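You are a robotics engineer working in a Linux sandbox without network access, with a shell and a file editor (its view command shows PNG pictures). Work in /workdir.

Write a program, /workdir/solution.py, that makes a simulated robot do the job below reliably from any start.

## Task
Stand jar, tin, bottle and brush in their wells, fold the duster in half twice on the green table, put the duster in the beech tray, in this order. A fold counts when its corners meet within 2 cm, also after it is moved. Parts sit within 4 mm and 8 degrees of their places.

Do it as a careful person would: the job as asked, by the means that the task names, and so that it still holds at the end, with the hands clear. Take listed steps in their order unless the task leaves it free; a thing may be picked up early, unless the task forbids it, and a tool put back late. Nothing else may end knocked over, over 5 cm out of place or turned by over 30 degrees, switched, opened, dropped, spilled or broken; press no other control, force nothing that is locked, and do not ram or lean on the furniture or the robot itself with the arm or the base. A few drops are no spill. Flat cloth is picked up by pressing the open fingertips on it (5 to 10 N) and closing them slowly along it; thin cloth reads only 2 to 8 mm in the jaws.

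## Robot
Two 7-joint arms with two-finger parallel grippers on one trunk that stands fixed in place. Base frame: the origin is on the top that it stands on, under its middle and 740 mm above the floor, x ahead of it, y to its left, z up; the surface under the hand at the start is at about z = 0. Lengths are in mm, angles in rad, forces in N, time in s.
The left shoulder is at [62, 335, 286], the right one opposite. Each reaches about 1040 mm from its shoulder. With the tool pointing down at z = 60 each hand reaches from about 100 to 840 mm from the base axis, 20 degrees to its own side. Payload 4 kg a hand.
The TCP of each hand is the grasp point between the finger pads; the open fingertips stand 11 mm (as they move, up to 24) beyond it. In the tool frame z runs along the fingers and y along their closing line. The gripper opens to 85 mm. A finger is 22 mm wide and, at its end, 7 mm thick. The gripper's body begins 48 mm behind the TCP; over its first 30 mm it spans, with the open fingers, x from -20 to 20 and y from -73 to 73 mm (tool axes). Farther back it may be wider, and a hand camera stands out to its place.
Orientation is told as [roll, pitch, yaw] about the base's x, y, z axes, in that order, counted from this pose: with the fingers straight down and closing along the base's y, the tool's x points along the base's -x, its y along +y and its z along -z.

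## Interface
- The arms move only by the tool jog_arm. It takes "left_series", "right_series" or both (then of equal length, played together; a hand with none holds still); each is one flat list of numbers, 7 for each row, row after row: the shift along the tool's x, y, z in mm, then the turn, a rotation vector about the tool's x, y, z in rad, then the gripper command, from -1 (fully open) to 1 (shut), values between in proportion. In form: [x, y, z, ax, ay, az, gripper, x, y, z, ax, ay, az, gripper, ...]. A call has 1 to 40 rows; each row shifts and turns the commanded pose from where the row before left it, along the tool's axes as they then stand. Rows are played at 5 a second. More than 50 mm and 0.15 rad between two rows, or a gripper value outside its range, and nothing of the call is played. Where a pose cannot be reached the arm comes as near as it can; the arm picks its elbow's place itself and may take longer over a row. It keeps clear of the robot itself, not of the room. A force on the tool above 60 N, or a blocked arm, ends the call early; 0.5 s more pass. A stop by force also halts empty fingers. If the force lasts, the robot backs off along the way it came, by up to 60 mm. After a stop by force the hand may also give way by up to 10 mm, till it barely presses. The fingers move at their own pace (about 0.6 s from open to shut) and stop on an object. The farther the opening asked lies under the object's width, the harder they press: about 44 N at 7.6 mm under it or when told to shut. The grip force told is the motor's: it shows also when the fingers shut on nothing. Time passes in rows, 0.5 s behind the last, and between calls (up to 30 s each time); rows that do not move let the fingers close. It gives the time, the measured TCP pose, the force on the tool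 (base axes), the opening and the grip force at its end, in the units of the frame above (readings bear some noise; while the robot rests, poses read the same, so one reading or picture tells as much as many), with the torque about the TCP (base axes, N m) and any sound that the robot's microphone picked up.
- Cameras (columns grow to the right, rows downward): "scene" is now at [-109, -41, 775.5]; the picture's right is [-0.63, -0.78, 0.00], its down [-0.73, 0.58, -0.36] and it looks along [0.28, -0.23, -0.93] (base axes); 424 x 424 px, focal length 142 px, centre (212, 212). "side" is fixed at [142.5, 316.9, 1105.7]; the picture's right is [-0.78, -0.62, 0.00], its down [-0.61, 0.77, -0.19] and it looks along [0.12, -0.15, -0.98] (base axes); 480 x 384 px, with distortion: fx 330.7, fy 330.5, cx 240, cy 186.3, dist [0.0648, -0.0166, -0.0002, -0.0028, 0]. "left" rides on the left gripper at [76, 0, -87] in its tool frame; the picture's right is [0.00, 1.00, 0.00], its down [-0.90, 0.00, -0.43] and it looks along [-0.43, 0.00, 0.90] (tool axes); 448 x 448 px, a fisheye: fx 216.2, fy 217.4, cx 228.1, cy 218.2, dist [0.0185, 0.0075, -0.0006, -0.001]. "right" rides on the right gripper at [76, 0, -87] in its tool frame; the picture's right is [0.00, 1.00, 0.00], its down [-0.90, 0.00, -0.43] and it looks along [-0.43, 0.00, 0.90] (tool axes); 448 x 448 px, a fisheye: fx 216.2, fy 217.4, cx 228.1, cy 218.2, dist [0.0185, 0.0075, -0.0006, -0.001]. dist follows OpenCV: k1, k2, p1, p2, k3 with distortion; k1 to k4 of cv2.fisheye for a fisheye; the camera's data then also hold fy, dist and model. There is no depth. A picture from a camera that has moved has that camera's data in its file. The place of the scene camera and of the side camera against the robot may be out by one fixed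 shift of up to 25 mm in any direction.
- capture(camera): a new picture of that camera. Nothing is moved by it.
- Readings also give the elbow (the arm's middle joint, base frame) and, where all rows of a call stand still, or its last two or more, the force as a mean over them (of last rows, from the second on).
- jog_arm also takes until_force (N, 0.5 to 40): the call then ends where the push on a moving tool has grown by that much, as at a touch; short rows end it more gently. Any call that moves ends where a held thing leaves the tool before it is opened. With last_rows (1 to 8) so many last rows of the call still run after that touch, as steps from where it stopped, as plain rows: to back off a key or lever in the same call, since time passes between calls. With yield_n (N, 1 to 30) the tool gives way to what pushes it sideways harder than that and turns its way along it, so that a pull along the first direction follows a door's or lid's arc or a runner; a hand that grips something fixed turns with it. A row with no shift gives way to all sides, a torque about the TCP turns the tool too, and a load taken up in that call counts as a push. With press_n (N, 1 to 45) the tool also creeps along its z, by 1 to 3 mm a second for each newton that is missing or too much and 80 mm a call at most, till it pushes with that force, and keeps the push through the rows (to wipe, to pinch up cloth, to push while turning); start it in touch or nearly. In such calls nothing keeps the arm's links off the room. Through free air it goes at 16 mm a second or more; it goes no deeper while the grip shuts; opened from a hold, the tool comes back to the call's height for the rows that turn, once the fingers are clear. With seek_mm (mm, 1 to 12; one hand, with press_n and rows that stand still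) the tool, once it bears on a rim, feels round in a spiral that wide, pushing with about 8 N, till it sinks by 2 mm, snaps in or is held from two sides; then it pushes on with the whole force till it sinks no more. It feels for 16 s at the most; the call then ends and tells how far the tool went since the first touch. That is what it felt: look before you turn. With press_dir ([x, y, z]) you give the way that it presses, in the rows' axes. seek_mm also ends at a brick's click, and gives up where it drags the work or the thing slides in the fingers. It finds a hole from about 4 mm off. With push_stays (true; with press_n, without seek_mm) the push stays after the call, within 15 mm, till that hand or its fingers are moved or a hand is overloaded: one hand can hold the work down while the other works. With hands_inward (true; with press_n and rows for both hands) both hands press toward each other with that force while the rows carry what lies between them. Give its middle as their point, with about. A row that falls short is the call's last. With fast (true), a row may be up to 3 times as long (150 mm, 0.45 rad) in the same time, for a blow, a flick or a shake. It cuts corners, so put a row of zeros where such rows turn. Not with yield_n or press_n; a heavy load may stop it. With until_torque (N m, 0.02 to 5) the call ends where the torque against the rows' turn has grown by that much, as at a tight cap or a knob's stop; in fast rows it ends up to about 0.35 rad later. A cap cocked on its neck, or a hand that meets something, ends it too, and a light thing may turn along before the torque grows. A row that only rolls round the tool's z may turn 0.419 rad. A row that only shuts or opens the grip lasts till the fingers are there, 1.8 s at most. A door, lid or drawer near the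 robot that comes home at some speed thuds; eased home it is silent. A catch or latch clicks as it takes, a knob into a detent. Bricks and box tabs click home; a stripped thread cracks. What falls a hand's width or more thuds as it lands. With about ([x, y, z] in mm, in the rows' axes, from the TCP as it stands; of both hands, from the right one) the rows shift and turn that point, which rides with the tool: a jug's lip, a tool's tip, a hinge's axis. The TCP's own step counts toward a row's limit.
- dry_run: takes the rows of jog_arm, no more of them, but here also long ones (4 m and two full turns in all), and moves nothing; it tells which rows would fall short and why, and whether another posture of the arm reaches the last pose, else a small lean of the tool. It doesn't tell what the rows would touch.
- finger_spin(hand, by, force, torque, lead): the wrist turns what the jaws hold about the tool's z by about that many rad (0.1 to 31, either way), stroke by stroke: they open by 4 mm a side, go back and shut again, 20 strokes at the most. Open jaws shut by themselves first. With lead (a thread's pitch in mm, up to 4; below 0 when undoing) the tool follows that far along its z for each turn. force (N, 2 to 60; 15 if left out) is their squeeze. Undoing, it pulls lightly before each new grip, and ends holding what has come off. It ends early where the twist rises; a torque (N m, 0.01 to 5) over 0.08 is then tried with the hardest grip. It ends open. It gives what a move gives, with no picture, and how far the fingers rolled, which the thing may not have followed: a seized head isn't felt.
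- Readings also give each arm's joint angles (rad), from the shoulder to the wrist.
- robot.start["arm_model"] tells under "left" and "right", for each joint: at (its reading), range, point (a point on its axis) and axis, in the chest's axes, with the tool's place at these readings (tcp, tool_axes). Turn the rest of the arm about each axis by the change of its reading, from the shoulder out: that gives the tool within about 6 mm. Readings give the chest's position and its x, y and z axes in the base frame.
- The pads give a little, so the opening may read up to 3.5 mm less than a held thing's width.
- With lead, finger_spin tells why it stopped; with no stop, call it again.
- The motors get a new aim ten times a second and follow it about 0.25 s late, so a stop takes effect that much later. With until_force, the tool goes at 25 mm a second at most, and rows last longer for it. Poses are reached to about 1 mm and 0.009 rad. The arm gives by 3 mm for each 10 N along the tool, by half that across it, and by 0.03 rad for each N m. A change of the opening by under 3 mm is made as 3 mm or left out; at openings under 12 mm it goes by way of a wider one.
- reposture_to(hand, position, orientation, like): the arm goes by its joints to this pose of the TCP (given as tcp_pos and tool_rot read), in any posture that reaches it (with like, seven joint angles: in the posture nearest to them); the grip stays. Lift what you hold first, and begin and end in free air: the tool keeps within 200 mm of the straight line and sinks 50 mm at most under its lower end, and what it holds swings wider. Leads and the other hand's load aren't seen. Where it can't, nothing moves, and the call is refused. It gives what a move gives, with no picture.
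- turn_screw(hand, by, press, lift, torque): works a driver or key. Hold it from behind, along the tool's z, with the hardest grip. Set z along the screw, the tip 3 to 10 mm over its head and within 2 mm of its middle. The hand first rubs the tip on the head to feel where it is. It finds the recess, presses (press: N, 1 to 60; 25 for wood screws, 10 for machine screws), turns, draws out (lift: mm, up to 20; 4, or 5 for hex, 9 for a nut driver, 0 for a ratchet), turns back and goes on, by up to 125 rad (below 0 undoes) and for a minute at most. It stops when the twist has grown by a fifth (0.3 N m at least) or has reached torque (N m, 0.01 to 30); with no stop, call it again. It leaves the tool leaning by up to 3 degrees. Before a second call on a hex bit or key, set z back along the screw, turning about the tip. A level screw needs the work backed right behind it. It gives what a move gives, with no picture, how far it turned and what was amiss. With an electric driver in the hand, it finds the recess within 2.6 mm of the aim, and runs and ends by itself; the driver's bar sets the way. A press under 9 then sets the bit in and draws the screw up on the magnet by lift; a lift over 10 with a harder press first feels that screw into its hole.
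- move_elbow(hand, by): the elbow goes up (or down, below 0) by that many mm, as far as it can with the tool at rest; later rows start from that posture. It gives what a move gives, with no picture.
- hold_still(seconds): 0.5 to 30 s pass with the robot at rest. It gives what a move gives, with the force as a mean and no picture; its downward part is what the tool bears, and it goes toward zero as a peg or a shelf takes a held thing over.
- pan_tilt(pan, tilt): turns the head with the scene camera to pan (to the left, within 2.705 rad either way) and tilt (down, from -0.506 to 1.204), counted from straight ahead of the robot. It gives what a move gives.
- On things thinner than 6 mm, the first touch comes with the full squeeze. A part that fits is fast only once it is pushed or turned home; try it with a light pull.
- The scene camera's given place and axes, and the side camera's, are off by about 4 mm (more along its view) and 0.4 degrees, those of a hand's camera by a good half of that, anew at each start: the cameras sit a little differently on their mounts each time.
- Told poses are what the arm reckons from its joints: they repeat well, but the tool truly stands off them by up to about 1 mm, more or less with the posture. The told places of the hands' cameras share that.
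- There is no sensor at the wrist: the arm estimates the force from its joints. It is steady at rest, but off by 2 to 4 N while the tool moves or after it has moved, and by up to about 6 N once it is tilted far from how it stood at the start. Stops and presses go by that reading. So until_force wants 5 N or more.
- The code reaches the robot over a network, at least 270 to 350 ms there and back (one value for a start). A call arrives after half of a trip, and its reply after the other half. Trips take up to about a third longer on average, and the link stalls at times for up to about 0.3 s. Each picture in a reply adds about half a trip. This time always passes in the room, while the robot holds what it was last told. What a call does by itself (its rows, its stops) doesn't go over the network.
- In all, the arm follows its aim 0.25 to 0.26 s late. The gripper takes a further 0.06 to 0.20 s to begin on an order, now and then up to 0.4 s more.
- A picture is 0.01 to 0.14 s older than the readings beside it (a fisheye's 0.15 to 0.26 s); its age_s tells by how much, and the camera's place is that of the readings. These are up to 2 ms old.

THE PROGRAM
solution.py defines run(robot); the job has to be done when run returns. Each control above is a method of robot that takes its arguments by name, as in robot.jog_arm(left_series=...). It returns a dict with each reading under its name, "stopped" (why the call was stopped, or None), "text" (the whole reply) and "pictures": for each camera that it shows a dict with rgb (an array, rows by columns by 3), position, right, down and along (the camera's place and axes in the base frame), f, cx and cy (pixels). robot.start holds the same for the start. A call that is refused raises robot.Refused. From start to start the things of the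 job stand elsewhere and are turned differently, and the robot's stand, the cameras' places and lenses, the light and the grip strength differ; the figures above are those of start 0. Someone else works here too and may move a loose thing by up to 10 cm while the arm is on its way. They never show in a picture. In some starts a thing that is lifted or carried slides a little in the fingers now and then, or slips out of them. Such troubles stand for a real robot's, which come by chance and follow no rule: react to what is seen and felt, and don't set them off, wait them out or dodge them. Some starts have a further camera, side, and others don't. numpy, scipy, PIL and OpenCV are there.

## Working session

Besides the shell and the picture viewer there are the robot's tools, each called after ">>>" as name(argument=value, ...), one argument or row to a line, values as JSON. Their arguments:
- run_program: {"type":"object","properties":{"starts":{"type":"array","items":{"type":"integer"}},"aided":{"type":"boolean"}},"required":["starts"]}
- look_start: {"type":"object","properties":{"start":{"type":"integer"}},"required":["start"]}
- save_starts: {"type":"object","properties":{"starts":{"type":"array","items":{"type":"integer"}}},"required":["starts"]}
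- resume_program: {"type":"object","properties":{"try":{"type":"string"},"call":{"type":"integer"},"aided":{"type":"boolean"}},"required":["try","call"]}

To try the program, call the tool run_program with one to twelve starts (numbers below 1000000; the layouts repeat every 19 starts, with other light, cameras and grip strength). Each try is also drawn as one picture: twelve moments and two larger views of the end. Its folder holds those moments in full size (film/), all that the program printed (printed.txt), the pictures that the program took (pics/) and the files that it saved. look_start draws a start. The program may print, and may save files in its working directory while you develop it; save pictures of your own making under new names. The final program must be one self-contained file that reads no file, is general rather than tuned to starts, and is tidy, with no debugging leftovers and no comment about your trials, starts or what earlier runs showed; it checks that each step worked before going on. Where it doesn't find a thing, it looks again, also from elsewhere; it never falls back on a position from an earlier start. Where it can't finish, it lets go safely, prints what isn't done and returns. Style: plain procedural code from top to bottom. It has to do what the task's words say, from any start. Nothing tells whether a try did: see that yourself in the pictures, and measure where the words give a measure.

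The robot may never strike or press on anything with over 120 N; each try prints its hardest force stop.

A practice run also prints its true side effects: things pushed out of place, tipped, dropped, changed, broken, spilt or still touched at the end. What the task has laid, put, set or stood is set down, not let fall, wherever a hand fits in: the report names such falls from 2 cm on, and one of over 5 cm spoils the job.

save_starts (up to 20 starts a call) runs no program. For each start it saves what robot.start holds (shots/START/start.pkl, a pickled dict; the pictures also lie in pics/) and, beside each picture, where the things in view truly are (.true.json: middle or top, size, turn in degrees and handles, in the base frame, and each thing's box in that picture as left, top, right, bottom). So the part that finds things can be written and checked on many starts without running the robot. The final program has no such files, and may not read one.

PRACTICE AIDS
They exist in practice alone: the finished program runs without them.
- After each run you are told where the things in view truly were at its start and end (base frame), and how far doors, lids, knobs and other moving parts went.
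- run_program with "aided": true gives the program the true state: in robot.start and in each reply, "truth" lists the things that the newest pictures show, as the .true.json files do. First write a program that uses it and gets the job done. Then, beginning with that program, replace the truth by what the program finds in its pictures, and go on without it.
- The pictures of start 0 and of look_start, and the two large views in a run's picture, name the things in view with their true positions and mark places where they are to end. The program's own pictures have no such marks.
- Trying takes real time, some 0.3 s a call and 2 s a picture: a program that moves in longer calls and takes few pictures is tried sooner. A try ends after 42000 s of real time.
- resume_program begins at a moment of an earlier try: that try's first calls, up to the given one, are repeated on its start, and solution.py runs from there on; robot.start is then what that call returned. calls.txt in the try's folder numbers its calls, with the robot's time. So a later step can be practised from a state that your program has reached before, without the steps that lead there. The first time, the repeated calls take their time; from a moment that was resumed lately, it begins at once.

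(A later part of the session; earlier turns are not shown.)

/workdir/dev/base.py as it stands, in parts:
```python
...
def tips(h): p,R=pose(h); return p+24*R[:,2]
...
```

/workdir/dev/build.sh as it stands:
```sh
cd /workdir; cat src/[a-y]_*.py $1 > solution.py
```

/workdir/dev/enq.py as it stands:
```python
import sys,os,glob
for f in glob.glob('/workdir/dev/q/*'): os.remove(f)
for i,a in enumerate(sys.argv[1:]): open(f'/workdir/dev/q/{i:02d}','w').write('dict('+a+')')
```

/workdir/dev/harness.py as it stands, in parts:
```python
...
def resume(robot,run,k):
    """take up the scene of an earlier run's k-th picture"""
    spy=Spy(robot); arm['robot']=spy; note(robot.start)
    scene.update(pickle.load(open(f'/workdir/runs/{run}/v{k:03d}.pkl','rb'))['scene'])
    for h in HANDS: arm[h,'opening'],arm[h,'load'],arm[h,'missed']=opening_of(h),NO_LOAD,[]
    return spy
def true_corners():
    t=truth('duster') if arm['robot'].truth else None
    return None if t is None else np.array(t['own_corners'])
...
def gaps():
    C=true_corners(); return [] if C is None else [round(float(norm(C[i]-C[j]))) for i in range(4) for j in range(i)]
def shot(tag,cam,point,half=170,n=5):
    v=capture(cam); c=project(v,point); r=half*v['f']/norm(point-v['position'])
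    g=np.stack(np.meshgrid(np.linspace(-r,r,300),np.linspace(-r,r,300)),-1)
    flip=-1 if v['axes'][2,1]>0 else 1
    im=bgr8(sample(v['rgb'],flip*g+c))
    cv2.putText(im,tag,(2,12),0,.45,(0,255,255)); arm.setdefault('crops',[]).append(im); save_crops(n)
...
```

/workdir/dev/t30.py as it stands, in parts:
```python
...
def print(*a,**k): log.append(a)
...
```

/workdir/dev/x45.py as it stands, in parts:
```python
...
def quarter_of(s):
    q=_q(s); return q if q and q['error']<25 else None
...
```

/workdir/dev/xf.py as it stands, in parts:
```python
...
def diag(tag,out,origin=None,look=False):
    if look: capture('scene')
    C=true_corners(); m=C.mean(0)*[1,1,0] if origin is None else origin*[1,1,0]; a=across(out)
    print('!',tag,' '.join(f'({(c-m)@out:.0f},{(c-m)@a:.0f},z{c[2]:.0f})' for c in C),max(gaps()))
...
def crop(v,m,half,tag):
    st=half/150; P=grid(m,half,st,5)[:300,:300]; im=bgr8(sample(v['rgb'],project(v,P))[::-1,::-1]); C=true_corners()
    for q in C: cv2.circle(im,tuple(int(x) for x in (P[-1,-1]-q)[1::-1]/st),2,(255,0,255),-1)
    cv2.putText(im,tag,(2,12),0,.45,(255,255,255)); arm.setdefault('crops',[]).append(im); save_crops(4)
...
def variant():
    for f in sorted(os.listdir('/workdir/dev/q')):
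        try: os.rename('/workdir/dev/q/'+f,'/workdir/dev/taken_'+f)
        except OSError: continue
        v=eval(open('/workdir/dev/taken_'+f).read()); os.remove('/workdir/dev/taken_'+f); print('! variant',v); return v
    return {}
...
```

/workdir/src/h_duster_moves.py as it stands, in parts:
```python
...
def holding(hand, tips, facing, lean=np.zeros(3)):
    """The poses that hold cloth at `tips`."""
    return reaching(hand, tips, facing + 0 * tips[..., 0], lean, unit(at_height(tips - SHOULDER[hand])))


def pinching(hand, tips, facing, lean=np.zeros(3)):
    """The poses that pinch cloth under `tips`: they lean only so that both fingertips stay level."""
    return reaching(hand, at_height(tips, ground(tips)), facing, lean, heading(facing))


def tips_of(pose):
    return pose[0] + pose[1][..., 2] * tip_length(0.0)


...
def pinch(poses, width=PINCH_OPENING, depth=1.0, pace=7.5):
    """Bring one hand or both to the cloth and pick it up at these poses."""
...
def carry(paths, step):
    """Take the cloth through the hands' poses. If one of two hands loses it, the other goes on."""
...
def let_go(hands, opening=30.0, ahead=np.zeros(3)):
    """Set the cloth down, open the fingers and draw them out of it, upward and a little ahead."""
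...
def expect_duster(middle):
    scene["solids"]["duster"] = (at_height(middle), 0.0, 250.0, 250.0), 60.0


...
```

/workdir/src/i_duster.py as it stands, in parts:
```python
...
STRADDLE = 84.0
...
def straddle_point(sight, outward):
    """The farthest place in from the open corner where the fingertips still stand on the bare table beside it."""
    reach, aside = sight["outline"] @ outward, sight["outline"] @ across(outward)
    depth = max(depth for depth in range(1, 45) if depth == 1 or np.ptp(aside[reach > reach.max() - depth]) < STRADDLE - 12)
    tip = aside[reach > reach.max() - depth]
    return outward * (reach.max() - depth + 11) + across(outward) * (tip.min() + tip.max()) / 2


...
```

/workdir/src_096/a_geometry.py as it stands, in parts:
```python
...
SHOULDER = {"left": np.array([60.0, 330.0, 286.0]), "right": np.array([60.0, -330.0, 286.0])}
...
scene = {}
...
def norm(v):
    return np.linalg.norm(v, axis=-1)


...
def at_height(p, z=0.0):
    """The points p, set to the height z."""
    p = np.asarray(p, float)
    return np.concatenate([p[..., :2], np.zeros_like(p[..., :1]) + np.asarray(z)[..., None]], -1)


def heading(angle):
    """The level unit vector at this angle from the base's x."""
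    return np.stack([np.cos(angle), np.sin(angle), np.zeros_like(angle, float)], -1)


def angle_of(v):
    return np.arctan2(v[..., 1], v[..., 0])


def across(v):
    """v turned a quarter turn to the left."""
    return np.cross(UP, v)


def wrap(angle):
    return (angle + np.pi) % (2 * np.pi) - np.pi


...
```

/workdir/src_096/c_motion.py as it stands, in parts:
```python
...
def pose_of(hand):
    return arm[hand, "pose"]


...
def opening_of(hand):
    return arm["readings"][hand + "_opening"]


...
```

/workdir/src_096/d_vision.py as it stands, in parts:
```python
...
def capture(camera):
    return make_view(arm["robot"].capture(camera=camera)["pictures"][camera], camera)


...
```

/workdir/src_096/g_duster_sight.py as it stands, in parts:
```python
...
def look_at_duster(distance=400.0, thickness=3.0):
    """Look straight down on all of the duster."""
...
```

View /workdir/out/t.png

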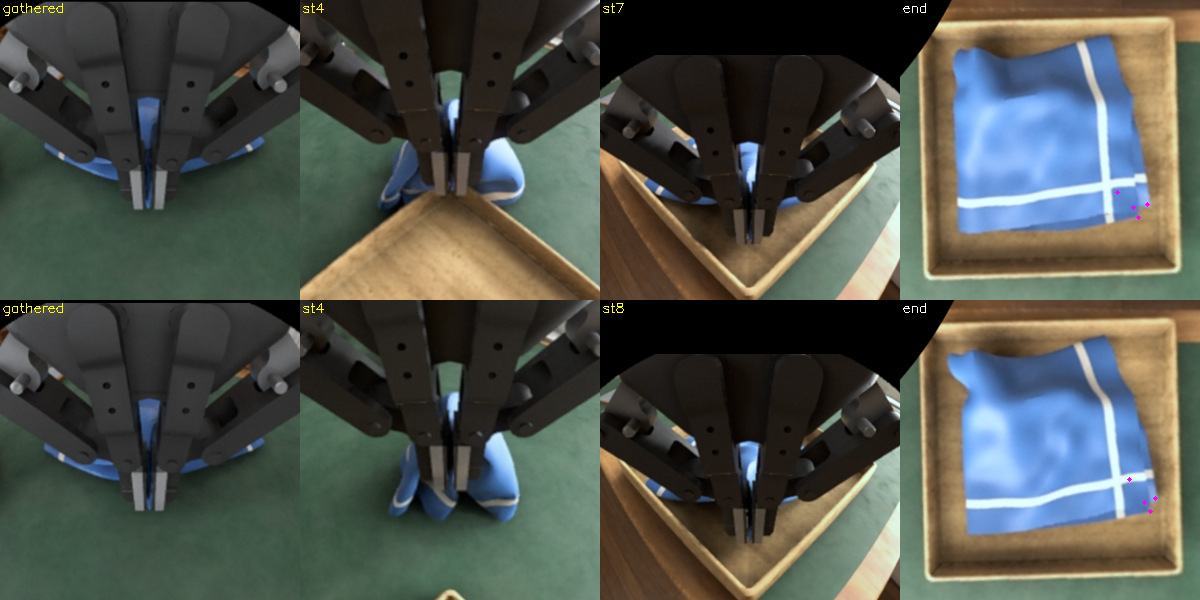

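```bash
cd /workdir; cat > dev/t40.py <<'E'
import json,glob,numpy as np
for st in ('flat',1,2):
    print('stage',st); seen=set()
    for f in sorted(glob.glob('runs/0[6-9]*/rec.jsonl')):
        for l in open(f):
            r=json.loads(l)
            if r['stage']!=st or not r['C']: continue
            C=np.array(r['C']); key=(r['t'],tuple(C[0]))
            if key in seen: continue
            seen.add(key)
            if st=='flat':
                if f<'runs/096': continue
                m=C.mean(0); print(f[5:16],'z',C[:,2].astype(int),'r',np.linalg.norm((C-m)[:,:2],axis=1).round().astype(int))
            if st==2 and r['m'] and not r['tray'] and 'closed' in r['m']:
                o=-np.array(r['m']['closed']); a=np.array([-o[1],o[0],0]); c=np.array(r['m']['cross'])
                print(f[5:16],' '.join(f'({(p-c)@o:3.0f},{(p-c)@a:3.0f},z{p[2]:2.0f})' for p in C),round(max(np.linalg.norm(p-q) for p in C for q in C)),round(r['m']['error']))
E
python3 dev/t40.py
```

```text
stage flat
096_start10 z [30  1  1  1] r [208 200 217 209]
096_start10 z [1 1 4 1] r [212 179 224 189]
096_start12 z [1 2 1 1] r [220 191 220 133]
096_start13 z [2 1 1 1] r [218 171 222 142]
096_start13 z [ 1  9  1 21] r [210 189 213 201]
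096_start15 z [ 27   5   3 -17] r [202 217 214 206]
096_start15 z [13  8 10  1] r [209 214 206 213]
096_start2/ z [-9 13  1  1] r [216 214 223 208]
096_start2/ z [8 1 1 6] r [212 209 205 220]
096_start3/ z [ 1 12  1  2] r [219 218 215 213]
096_start3/ z [7 1 1 1] r [220 177 218 204]
096_start4/ z [1 1 1 7] r [218 211 221 213]
096_start6/ z [ 6  1  2 16] r [221 199 217 211]
096_start7/ z [-48   9  17   2] r [182 203 204 216]
096_start9/ z [3 6 1 1] r [214 215 222 200]
stage 1
stage 2
062_start11 ( 30,-10,z 1) ( 28,  4,z 1) ( 38,  2,z 5) ( 32,  1,z18) 20 2
062_start11 ( 35, -6,z 1) ( 33,  9,z 1) ( 38,  5,z 6) ( 31,  2,z18) 19 6
069_start0/ ( 34,  2,z 1) (  4,-27,z 1) ( 28, 11,z 1) ( 30,  3,z15) 44 14
069_start0/ (-118,-118,z 1) (-104,-107,z 3) (-87,-117,z23) (-87,-115,z 7) 38 73
069_start1/ ( 30,  2,z 2) ( 28,  1,z 1) (-11,-20,z 1) (  2,-15,z 1) 47 22
069_start2/ ( 33,  4,z 1) ( 23,-15,z 1) ( 31,  1,z13) ( 32,  4,z 4) 21 9
069_start3/ ( 29,  7,z 1) ( 31,  2,z 4) ( 33, 18,z 1) ( 25, 20,z 3) 19 18
069_start3/ ( 32,  1,z22) ( 27,-12,z 4) ( 33, 12,z 4) ( 15, 21,z 4) 35 10
069_start4/ ( 22, 22,z 7) ( 23, 22,z15) ( 30,  2,z16) ( 22, 14,z 1) 23 29
069_start4/ ( 25, -2,z 6) ( -4, 19,z 6) ( 25,  0,z25) (  1, -7,z 7) 40 14
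069_start5/ ( 36,-11,z 3) ( 32, -3,z 4) ( 41,  8,z 5) ( 26,-16,z 2) 29 10
069_start6/ ( 33, -0,z 1) ( 25,-34,z13) ( 17, 31,z 1) ( -3, 54,z25) 93 33
069_start6/ ( 34, -1,z 3) ( 29,-21,z13) ( 19, 40,z 1) ( -3, 61,z25) 89 34
094_start0/ ( 31,  1,z 3) (  2, 13,z12) ( 33,  1,z11) ( 22, -6,z 1) 33 8
096_start10 ( 25,  6,z 1) ( 12, 12,z 1) ( 33,  4,z 9) ( 14,  9,z17) 24 17
096_start12 ( 37,  6,z 5) ( 30, 11,z 3) ( 26, -0,z 1) ( 30,  3,z 8) 14 10
096_start15 ( 30,  3,z 2) ( 30, -0,z 1) ( 26,-16,z 2) ( 32, -1,z 3) 19 7
096_start2/ ( 12, 51,z 1) (  2, 59,z 1) ( 22,  5,z 1) ( 29, -4,z 1) 69 46
096_start2/ ( 34,  7,z 1) ( 25, -3,z 1) ( 33,  2,z 8) ( 40,  7,z 2) 18 7
096_start3/ ( 18,-29,z 1) ( 20,  2,z 1) ( 35, -0,z 2) (  9,-36,z 4) 44 34
096_start4/ ( 27,-10,z 1) ( 31, -0,z12) ( 35,  1,z 3) ( 30,  4,z 1) 15 7
096_start6/ ( 32, 46,z 1) ( 30, -3,z 1) ( 26, -1,z 1) ( 19, 53,z 1) 56 37
096_start6/ ( 26, 45,z 5) ( 29,  2,z 1) ( 23,  6,z 1) ( 15, 54,z 1) 54 41
096_start6/ ( 27, 39,z 4) ( 24,  3,z 1) ( 22,  1,z 1) ( 16, 49,z 2) 47 35
096_start7/ ( 26,  8,z 5) ( 32, -5,z 4) ( 36, -2,z 7) ( 28, -6,z 7) 15 5
096_start9/ ( 31, -5,z 3) ( 34, -2,z10) ( 31, 14,z 1) (  8, 15,z 1) 33 7
```

```bash
cd /workdir; for r in $(seq 97 120); do d=$(ls -d runs/$(printf %03d $r)_* 2>/dev/null); echo "== $d"; grep -h '^!' $d/log.txt | cut -c1-150 | grep -v gathered; done 2>/dev/null | head -150
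```

```text
== runs/097_start6
! variant {'pre': 35, 'pic': 1}
! hem left [[9.1], 2.2, 1.9, 1.9] 1.9
! top z178 (63,2,z1) (-10,-68,z65) (-7,-59,z33) (-53,54,z1) [1.9, 1.9]
== runs/098_start15
! variant {'pre': 35, 'pic': 1}
! hem left [[10.1], 2.4, 2.4, 2.4] 2.7
! top z179 (-25,-67,z45) (13,-58,z45) (15,-2,z1) (-11,4,z1) [2.4, 2.7]
== runs/099_start15
! variant {'depth': 8.0}
! hem left [[24.0, 20.1], 2.4, 2.4, 2.4] 2.0
! top z179 (-23,-77,z43) (-1,-65,z38) (42,-6,z1) (-36,-13,z1) [2.4, 2.0]
== runs/100_start3
! variant {'f': 1, 'marks': (1, 2, 3)}
! plan 0.7 [ 1. -0.  0.] 1
! hang z172 (18,-149,z31) (36,-148,z39) (19,155,z31) (6,153,z35) [2.2, 2.2]
! st1 z155 (8,-148,z12) (26,-145,z19) (3,155,z12) (-8,153,z17) [2.2, 2.2]
! st2 z124 (-44,-152,z1) (-6,-128,z1) (-41,155,z1) (-48,154,z2) [2.2, 2.2]
! st3 z70 (-115,-159,z1) (-60,-121,z2) (-100,157,z1) (-107,155,z3) [2.2, 2.2]
! end (-13,-166,z1) (31,-132,z1) (-7,150,z1) (-11,148,z3) [85.1, 26.3]
! gap [5, 55]
== runs/101_start15
! variant {'bite': 15}
! hem left [[8.4, 5.9], 3.1, 3.1, 3.1] 3.1
! top z179 (-26,-88,z50) (11,-84,z44) (3,-84,z36) (-4,-81,z34) [3.1, 3.1]
== runs/102_start15
! variant {'bite': 2}
! hem left [[7.1, 9.8], 4.1, 3.7, 3.7] 2.4
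! top z178 (-18,-66,z40) (8,-66,z40) (5,-64,z33) (-2,-62,z33) [3.7, 2.4]
== runs/103_start15
! variant {'phase': -5}
! hem left [[9.6, 9.7], 3.7, 3.7, 3.7] 2.7
! top z179 (-17,-66,z40) (7,-75,z43) (2,-71,z33) (-6,-70,z33) [3.7, 2.7]
== runs/104_start15
! variant {'phase': 5}
! hem left [[9.0, 9.3], 2.4, 2.4, 2.4] 2.4
! top z178 (-14,-77,z42) (5,-63,z37) (36,-23,z1) (-47,38,z1) [2.4, 2.4]
== runs/105_start3
! variant {'f': 1, 'marks': (2, 3, 4), 'curve': [(-330, 172), (-305, 152), (-255, 135), (-165, 118), (-85, 75), (-30, 32), (0, 11)]}
! plan 1.2 [ 0.9 -0.5  0. ] 1
! hang z173 (11,-147,z30) (30,-147,z39) (1,154,z29) (-5,154,z34) [2.2, 2.2]
! st2 z135 (-27,-155,z1) (-2,-149,z1) (-29,156,z1) (-33,156,z3) [2.2, 2.2]
! st3 z118 (-64,-160,z1) (-57,-158,z1) (-58,156,z1) (-61,156,z2) [2.2, 2.2]
! st4 z75 (-107,-159,z3) (-99,-158,z1) (-101,156,z1) (-104,156,z4) [2.2, 2.2]
! end (-3,-158,z3) (5,-158,z1) (0,158,z1) (-2,157,z4) [25.5, 85.1]
! gap [4, 8]
== runs/106_start3
! variant {'f': 1, 'marks': (3, 4), 'curve': [(-380, 172), (-350, 154), (-281, 124), (-209, 70), (-150, 30), (-75, 25), (0, 11)]}
! plan 1.8 [ 0.9 -0.3  0. ] 1
! hang z172 (16,-150,z28) (31,-149,z37) (21,155,z30) (16,151,z36) [2.2, 2.2]
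! st3 z71 (-115,-154,z1) (-75,-137,z1) (-104,156,z1) (-107,158,z4) [2.2, 2.2]
! st4 z30 (-133,-161,z1) (-107,-142,z1) (-128,154,z1) (-132,156,z4) [2.2, 2.2]
! end (-9,-161,z1) (20,-142,z1) (-4,151,z11) (-7,152,z14) [26.3, 85.1]
! gap [5, 35]
== runs/107_start15
! variant {'bite': 28}
! fold 0.7 150.0 None [3.7, 2.0]
! quarter (0,-15,z1) (10,-2,z9) (14,1,z4) (7,6,z1) 22
! laid (-0,1,1) (2,2,17) (8,1,11) (-0,1,2) 2.7
! end A0.18 (-7,-15,z5) (6,2,z22) (7,4,z9) (-7,10,z5) 28
== runs/108_start6
! variant {'bite': 28}
! fold 0.8 150.0 [2.2] [3.3]
! bad (37,23,z8) (-11,-58,z2) (15,-49,z1) (-41,84,z1) 145
== runs/109_start11
! variant {'bite': 28}
! quarter (11,-10,z1) (9,5,z1) (14,1,z6) (7,-2,z18) 19
! laid (0,1,13) (2,-0,14) (4,-2,18) (-5,-2,32) 4.2
! end A0.22 (-2,-4,z6) (-0,1,z9) (1,4,z19) (1,-1,z26) 20
== runs/110_start11
! variant {'bite': 22}
! quarter (7,-11,z1) (5,4,z1) (10,1,z6) (3,-2,z18) 19
! laid (-191,-76,-17) (-0,0,1) (2,-1,14) (-9,-1,27) 2.3
! end A0.31 (-145,-54,z1) (42,27,z5) (53,18,z8) (51,9,z14) 211
== runs/111_start11
! variant {'bite': 30, 'curve': [(-235, 240), (-205, 205), (-135, 145), (-60, 100), (10, 60), (55, 35), (90, 18)], 'mark': 4}
! quarter (13,-11,z1) (11,4,z1) (16,1,z6) (9,-2,z18) 19
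! laid (9,-1,0) (9,0,10) (7,-1,15) (0,-2,30) 3.4
! end A0.23 (-0,1,z5) (-3,8,z7) (4,-3,z22) (-1,-6,z33) 30
== runs/112_start11
! variant {'bite': 30, 'curve': [(-260, 240), (-235, 205), (-170, 130), (-90, 75), (-10, 48), (50, 30), (90, 18)], 'mark': 4}
! quarter (13,-11,z1) (11,4,z1) (16,1,z6) (9,-2,z18) 19
! laid (10,-2,-2) (10,1,9) (9,-1,16) (2,-3,32) 4.6
! end A0.24 (-1,-1,z5) (-2,7,z8) (4,-2,z23) (-2,-5,z36) 31
== runs/113_start11
! variant {'bite': 36, 'curve': [(-260, 240), (-235, 205), (-170, 130), (-90, 75), (-10, 48), (50, 30), (90, 18)], 'mark': 4}
! quarter (19,-11,z1) (17,5,z1) (22,1,z6) (15,-2,z18) 19
! laid (10,-1,10) (11,1,10) (1,0,22) (8,-1,28) 3.0
! end A0.24 (-2,-1,z8) (2,6,z7) (-1,-0,z26) (1,-5,z29) 25
== runs/114_start11
! variant {'bite': 30, 'curve': [(-260, 240), (-235, 205), (-170, 130), (-90, 75), (-10, 48), (50, 30), (90, 18)], 'mark': 4, 'pats': [(30, 0.0, 0.0, 
! quarter (13,-11,z1) (11,4,z1) (16,1,z6) (9,-2,z18) 19
! laid (10,-1,0) (10,0,10) (7,-1,15) (-0,-2,30) 3.4
! end A0.24 (0,2,z5) (0,5,z6) (2,-3,z24) (-2,-4,z35) 31
! pat 30 z8 F2.8 (0,4,z5) (-1,9,z6) (4,-4,z12) (-3,-8,z18) 21
! pat 12 z9 F4.2 (-0,6,z5) (-0,9,z6) (5,-4,z8) (-4,-10,z13) 21
! pat 40 z8 F3.4 (-1,5,z5) (-2,8,z6) (4,-3,z12) (-1,-10,z20) 23
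== runs/115_start11
! variant {'bite': 36, 'curve': [(-260, 240), (-235, 205), (-170, 130), (-90, 75), (-10, 48), (50, 30), (90, 18)], 'mark': 4, 'pats': [(15, 0.0, 0.0, 
! quarter (19,-11,z1) (17,5,z1) (22,1,z6) (15,-2,z18) 19
! laid (9,-1,11) (7,1,1) (8,0,22) (-4,-3,33) 3.4
! end A0.25 (-1,1,z11) (-1,9,z5) (3,-1,z21) (-0,-8,z26) 27
! pat 15 z8 F3.1 (-3,-0,z6) (1,10,z5) (4,2,z13) (-2,-12,z19) 26
! pat 45 z8 F3.9 (-3,-1,z6) (1,10,z5) (4,2,z12) (-2,-11,z20) 25
! pat 45 z7 F4.3 (-2,1,z8) (-3,8,z5) (4,1,z21) (1,-10,z25) 27
== runs/116_start11
! ['s35/21', 's24/30']
== runs/117_start11
! variant {'edge': 0}
! quarter (-8,-9,z1) (-10,6,z1) (-5,2,z6) (-12,-1,z18) 19
! laid (-199,-41,-8) (14,-1,-7) (7,5,2) (9,7,21) 2.7
! end A0.25 (-164,-29,z4) (48,13,z5) (58,16,z10) (59,-0,z20) 226
== runs/118_start11
! variant {'edge': 1}
! quarter (-8,-9,z1) (-10,6,z1) (-5,2,z6) (-12,-1,z18) 19
! laid (-203,-29,-14) (-2,3,9) (8,-7,11) (7,-8,14) 3.0
! end A0.23 (-161,-21,z1) (50,12,z5) (55,5,z5) (55,5,z13) 218
== runs/119_start11
! variant {'edge': 1, 'drop': 7, 'press': 6}
! quarter (-9,-9,z1) (-10,6,z1) (-5,2,z6) (-12,-1,z18) 19
! laid (-193,-24,2) (-0,1,2) (5,-4,6) (5,-6,11) 2.3
! end A0.28 (-153,-18,z15) (47,13,z9) (53,5,z11) (53,0,z15) 208
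== runs/120_start11
! variant {'edge': 0, 'drop': 9, 'press': 6}
! quarter (-8,-9,z1) (-10,6,z1) (-5,2,z6) (-12,-1,z18) 19
! laid (-255,-63,-14) (-215,1,-14) (8,4,-6) (3,2,14) 2.3
! end A0.30 (-139,-47,z1) (-99,18,z1) (120,18,z22) (118,11,z29) 267
```

```bash
cd /workdir; cat > dev/x48.py <<'E'
def held(tag,hand,way):
    capture('scene'); C=true_corners()-tips_of(pose_of(hand)); a=across(way)
    print('!',tag,' '.join(f'({c@way:.0f},{c@a:.0f},{c[2]+tips_of(pose_of(hand))[2]:.0f})' for c in C),max(gaps()),opening_of(hand))
def tow(s,q,V):
    global STRADDLE
    R=math.radians; hand='left'; bite=V.get('bite',36); STRADDLE=2*bite+12; d=q['closed']; point=straddle_point(s,d); W=min(2*bite+16,84)
    tray,angle=scene["solids"]["tray"][0][:2]; h=V.get('h',100.); L=V.get('L',130.)
    T=point-d*186; a=angle_of(d)%(2*np.pi); P=[(T,a)]
    for length,da in [(80,R(85)-a),(290,0),(60,R(45)),(185,0),(110,R(-80)),(20,0)]:
        m=max(1,round(max(length/20,abs(da)/.12)))
        for i in range(m): T=T+heading(a+da/m/2)*length/m; a+=da/m; P.append((T,a))
    way=max(heading(angle+(np.arange(4)+.5)*np.pi/2),key=lambda w:w@heading(a)); print('! end tail',round((T-tray)@way),round((T-tray)@across(way)),round(math.degrees(a)))
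    Ts=np.array([p[0] for p in P]); As=np.array([p[1] for p in P]); tips=at_height(Ts+heading(As)*L,h)
    spin=min((0,np.pi),key=lambda s:np.abs(wrap(As+s-angle_of(tips-SHOULDER[hand]))).max())
    take=pinching(hand,point,angle_of(d)+spin); diag('quarter',-d,point)
    pinch({hand:take},W,8.,4.); held('gathered',hand,d)
    path=holding(hand,tips,As+spin); last=0
    for k in [int(f*len(P)) for f in V.get('logs',(.33,.66))]+[len(P)]:
        carry({hand:(path[0][last:k],path[1][last:k])},V.get('step',20.)); last=k; held(f'at {k}',hand,heading(As[k-1]))
    shot('rim',hand,tips[-1]*[1,1,.3]-way*50,140,4)
    end=at_height(tray+way*V.get('far',92),16); sh=np.array([.3,.55,.8,1]); z=np.array([.65,.38,.18,0])
    ends=at_height(tips[-1]+(end-tips[-1])*sh[:,None],16+(h-16)*z)
    carry({hand:holding(hand,ends,angle_of(way)+spin,way*.3*sh[:,None])},20.); held('laid',hand,way)
    expect_duster(tray); let_go([hand],50.,way*.2); s=look_at_duster(240.,6.); diag(f'end A{s["area"]:.2f}',way); crop(s['view'],tray,130,'end')
def run(robot):
    V=variant()
    try:
        spy=resume(robot,'062_start11',6); spy.quiet=True
        s=look_at_duster(240.,6.); q=quarter_of(s); tow(s,q,V)
    except Trouble as t: print('TROUBLE',t)
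E
sh dev/build.sh "dev/harness.py dev/xf.py dev/x48.py"; python3 -c "import solution"; python3 dev/enq.py "h=100.,L=130." "h=60.,L=160."
```

```text
(no output)
```

>>> resume_program(
  try="062_start11",
  call=197,
  aided=true,
)

```text
start 11: the program ran to its end; ended at 682 s after 46 calls; force stops 0; side effects: none; picture: runs/123_start11/film.png
truly, at the start (base frame, mm): oak holder middle [202.0, 147.0, 14.0], turned -98.0 degrees; beeswax jar middle [367.0, 343.0, 27.0], turned -50.0 degrees; polish tin middle [367.0, 101.0, 43.0], turned 75.0 degrees; oil bottle middle [447.0, 40.0, 15.0], turned -172.0 degrees; stubby brush middle [394.0, 178.0, 53.0], turned -104.0 degrees; duster middle [140.0, 775.0, 23.0], its own corners [[94.0, 778.0, 1.0], [145.0, 854.0, 5.0], [211.0, 844.0, 2.0], [98.0, 695.0, 4.0]], 17% lying open; green table top [115.0, 260.0, 0.0], turned 90.0 degrees; beech tray top [399.0, 795.0, 4.0], turned 92.0 degrees; polish board middle [389.0, 184.0, 4.0], turned 94.0 degrees; beech tray middle [399.0, 795.0, 13.0], turned 92.0 degrees
truly, at the end (base frame, mm): oak holder middle [203.0, 147.0, 14.0], turned -98.0 degrees; beeswax jar middle [212.0, 215.0, 35.0], turned 76.0 degrees; polish tin middle [205.0, 161.0, 43.0], turned 111.0 degrees; oil bottle middle [198.0, 112.0, 50.0], turned 174.0 degrees; stubby brush middle [192.0, 69.0, 53.0], turned -82.0 degrees; duster middle [247.0, 484.0, 15.0], its own corners [[294.0, 396.0, 1.0], [306.0, 408.0, 2.0], [307.0, 401.0, 2.0], [302.0, 400.0, 10.0]], 21% lying open; green table top [115.0, 260.0, 0.0], turned 90.0 degrees; beech tray top [399.0, 795.0, 4.0], turned 92.0 degrees; polish board middle [389.0, 184.0, 4.0], turned 94.0 degrees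; beech tray middle [399.0, 795.0, 13.0], turned 92.0 degrees
! variant {'h': 100.0, 'L': 130.0}
! end tail -247 -30 50
! quarter (194,-7,z1) (193,8,z1) (198,5,z6) (191,2,z18) 19
! gathered (-190,5,1) (-186,-11,1) (-191,-7,7) (-185,-2,13) 16 2.7
! at 19 (-138,16,1) (-139,-1,1) (-143,3,3) (-138,8,6) 16 2.7
! at 39 (-96,118,9) (-109,106,9) (-110,110,11) (-105,110,15) 17 2.7
! at 60 (-33,-141,1) (-17,-141,1) (-19,-145,3) (-22,-142,6) 16 2.7
! laid (-26,-140,1) (-10,-140,1) (-11,-144,3) (-15,-141,6) 16 2.7
! end A0.21 (-9,2,z1) (7,2,z2) (3,-4,z2) (-1,-1,z10) 17
```

>>> resume_program(
  try="062_start11",
  call=197,
  aided=true,
)

```text
start 11: the program ran to its end; ended at 679 s after 45 calls; force stops 0; side effects: none; picture: runs/124_start11/film.png
truly, at the start (base frame, mm): oak holder middle [202.0, 147.0, 14.0], turned -98.0 degrees; beeswax jar middle [367.0, 343.0, 27.0], turned -50.0 degrees; polish tin middle [367.0, 101.0, 43.0], turned 75.0 degrees; oil bottle middle [447.0, 40.0, 15.0], turned -172.0 degrees; stubby brush middle [394.0, 178.0, 53.0], turned -104.0 degrees; duster middle [140.0, 775.0, 23.0], its own corners [[94.0, 778.0, 1.0], [145.0, 854.0, 5.0], [211.0, 844.0, 2.0], [98.0, 695.0, 4.0]], 17% lying open; green table top [115.0, 260.0, 0.0], turned 90.0 degrees; beech tray top [399.0, 795.0, 4.0], turned 92.0 degrees; polish board middle [389.0, 184.0, 4.0], turned 94.0 degrees; beech tray middle [399.0, 795.0, 13.0], turned 92.0 degrees
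truly, at the end (base frame, mm): oak holder middle [203.0, 147.0, 14.0], turned -98.0 degrees; beeswax jar middle [212.0, 215.0, 35.0], turned 76.0 degrees; polish tin middle [205.0, 161.0, 43.0], turned 111.0 degrees; oil bottle middle [198.0, 112.0, 50.0], turned 174.0 degrees; stubby brush middle [192.0, 69.0, 53.0], turned -82.0 degrees; duster middle [261.0, 432.0, 12.0], its own corners [[306.0, 336.0, 1.0], [319.0, 350.0, 2.0], [317.0, 344.0, 6.0], [309.0, 347.0, 14.0]], 24% lying open; green table top [115.0, 260.0, 0.0], turned 90.0 degrees; beech tray top [399.0, 795.0, 4.0], turned 92.0 degrees; polish board middle [389.0, 184.0, 4.0], turned 94.0 degrees; beech tray middle [399.0, 795.0, 13.0], turned 92.0 degrees
! variant {'h': 60.0, 'L': 160.0}
! end tail -247 -30 50
! quarter (194,-7,z1) (193,8,z1) (198,5,z6) (191,2,z18) 19
! gathered (-190,3,1) (-187,-11,1) (-193,-8,7) (-185,-2,13) 15 3.4
! at 19 (-177,37,1) (-175,19,2) (-180,25,4) (-173,29,8) 18 3.0
! at 39 (-98,155,1) (-110,141,3) (-110,148,3) (-101,147,12) 19 3.0
! at 60 (-70,-166,1) (-51,-167,2) (-56,-170,4) (-59,-162,9) 19 3.0
! laid (-60,-169,1) (-41,-168,2) (-47,-172,4) (-50,-165,9) 19 3.0
! end A0.23 (-11,-1,z1) (8,-1,z2) (3,-3,z6) (-1,5,z14) 19
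```

```bash
cd /workdir; cat runs/123_start11/log.txt | cut -c1-260 | head -50
```

```text
! variant {'h': 100.0, 'L': 130.0}
sight v001 t=569 area 0.27 whole True [(1.02, [376.0, -57.0])]
   true [[412.0, -54.0, 1.0], [406.0, -40.0, 1.0], [412.0, -42.0, 6.0], [406.0, -47.0, 18.0]] 0.27 gaps [15, 13, 8, 19, 18, 14]
quarter [[132.1999969482422, 132.89999389648438, 132.60000610351562], [132.8000030517578, 133.8000030517578, 132.60000610351562]] [[26.5, 27.100000381469727, 26.5], [30.700000762939453, 30.799999237060547, 28.399999618530273]]
! end tail -247 -30 50
! quarter (194,-7,z1) (193,8,z1) (198,5,z6) (191,2,z18) 19
pressed {'left': np.float64(1.7509220883086964)} [6.4]
lifted [2.7]
! gathered (-190,5,1) (-186,-11,1) (-191,-7,7) (-185,-2,13) 16 2.7
! at 19 (-138,16,1) (-139,-1,1) (-143,3,3) (-138,8,6) 16 2.7
   [14] jog_arm t=615.7 ['left hand out of reach, approached as far as the arm can: row 12 (row 12: joint 6, 7 at its end (1 is at the shoulder); short by 12.0 mm and 0.0 rad)']
carry None [ 93.  72.  51.  30.  10.  11.  32.  53.  73.  94. 115. 135. 144. 152.
 160. 168. 175. 182. 188. 209.]
   [15] jog_arm t=616.8 ['left hand out of reach, approached as far as the arm can: row 1 (row 1: joint 6, 7 at its end (1 is at the shoulder); short by 9.0 mm and 0.017 rad)']
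carry None [  9.  30.  50.  71.  92. 112. 133. 141. 150. 158. 165. 173. 180. 186.
 207.]
   [16] jog_arm t=617.9 ['left hand out of reach, approached as far as the arm can: row 1 (row 1: joint 6, 7 at its end (1 is at the shoulder); short by 12.0 mm and 0.0 rad)']
carry None [ 28.  48.  69.  90. 110. 131. 139. 147. 155. 163. 171. 178. 184. 205.]
! at 39 (-96,118,9) (-109,106,9) (-110,110,11) (-105,110,15) 17 2.7
   [18] jog_arm t=623.0 ['left hand out of reach, approached as far as the arm can: row 18 (row 18: joint 6, 7 at its end (1 is at the shoulder); short by 6.0 mm and 0.0 rad)']
carry None [ 57.  36.  15.   6.  27.  47.  68.  89.  97. 107. 117. 128. 138. 148.
 158. 168. 177. 185. 194. 201. 221.]
   [19] jog_arm t=624.1 ['left hand out of reach, approached as far as the arm can: row 1 (row 1: joint 6, 7 at its end (1 is at the shoulder); short by 12.0 mm and 0.0 rad)']
carry None [ 26.  46.  67.  88.  96. 106. 116. 127. 137. 148. 157. 167. 176. 185.
 193. 201. 221.]
   [20] jog_arm t=625.2 ['left hand out of reach, approached as far as the arm can: row 1 (row 1: joint 6, 7 at its end (1 is at the shoulder); short by 14.0 mm and 0.0 rad)']
carry None [ 45.  66.  86.  95. 105. 116. 126. 137. 147. 157. 167. 176. 185. 194.
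 201. 221.]
! at 60 (-33,-141,1) (-17,-141,1) (-19,-145,3) (-22,-142,6) 16 2.7
   [23] jog_arm t=627.5 ['left hand out of reach, approached as far as the arm can: row 1 (row 1: joint 6, 7 at its end (1 is at the shoulder); short by 19.0 mm and 0.087 rad)']
carry None [289. 345. 397. 440.]
   [24] jog_arm t=628.6 ['left hand out of reach, approached as far as the arm can: row 1 (row 1: joint 6, 7 at its end (1 is at the shoulder); short by 19.0 mm and 0.07 rad)']
carry None [345. 396. 440.]
   [25] jog_arm t=629.9 ['left hand out of reach, approached as far as the arm can: row 1 (row 1: joint 6, 7 at its end (1 is at the shoulder); short by 20.0 mm and 0.07 rad)']
carry None [396. 439.]
! laid (-26,-140,1) (-10,-140,1) (-11,-144,3) (-15,-141,6) 16 2.7
   [27] jog_arm t=633.4 ['left hand out of reach, approached as far as the arm can: row 2 (row 2: joint 6, 7 at its end (1 is at the shoulder); short by 32.0 mm and 0.0 rad)']
   [28] jog_arm t=637.0 ['left hand out of reach, approached as far as the arm can: row 8 (row 8: joint 6, 7 at its end (1 is at the shoulder); short by 13.0 mm and 0.0 rad)']
sight v014 t=681 area 0.21 whole True [(1.02, [287.0, 428.0])]
   true [[294.0, 396.0, 1.0], [306.0, 408.0, 2.0], [307.0, 401.0, 2.0], [302.0, 400.0, 10.0]] 0.21 gaps [17, 14, 7, 13, 12, 9]
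! end A0.21 (-9,2,z1) (7,2,z2) (3,-4,z2) (-1,-1,z10) 17
```

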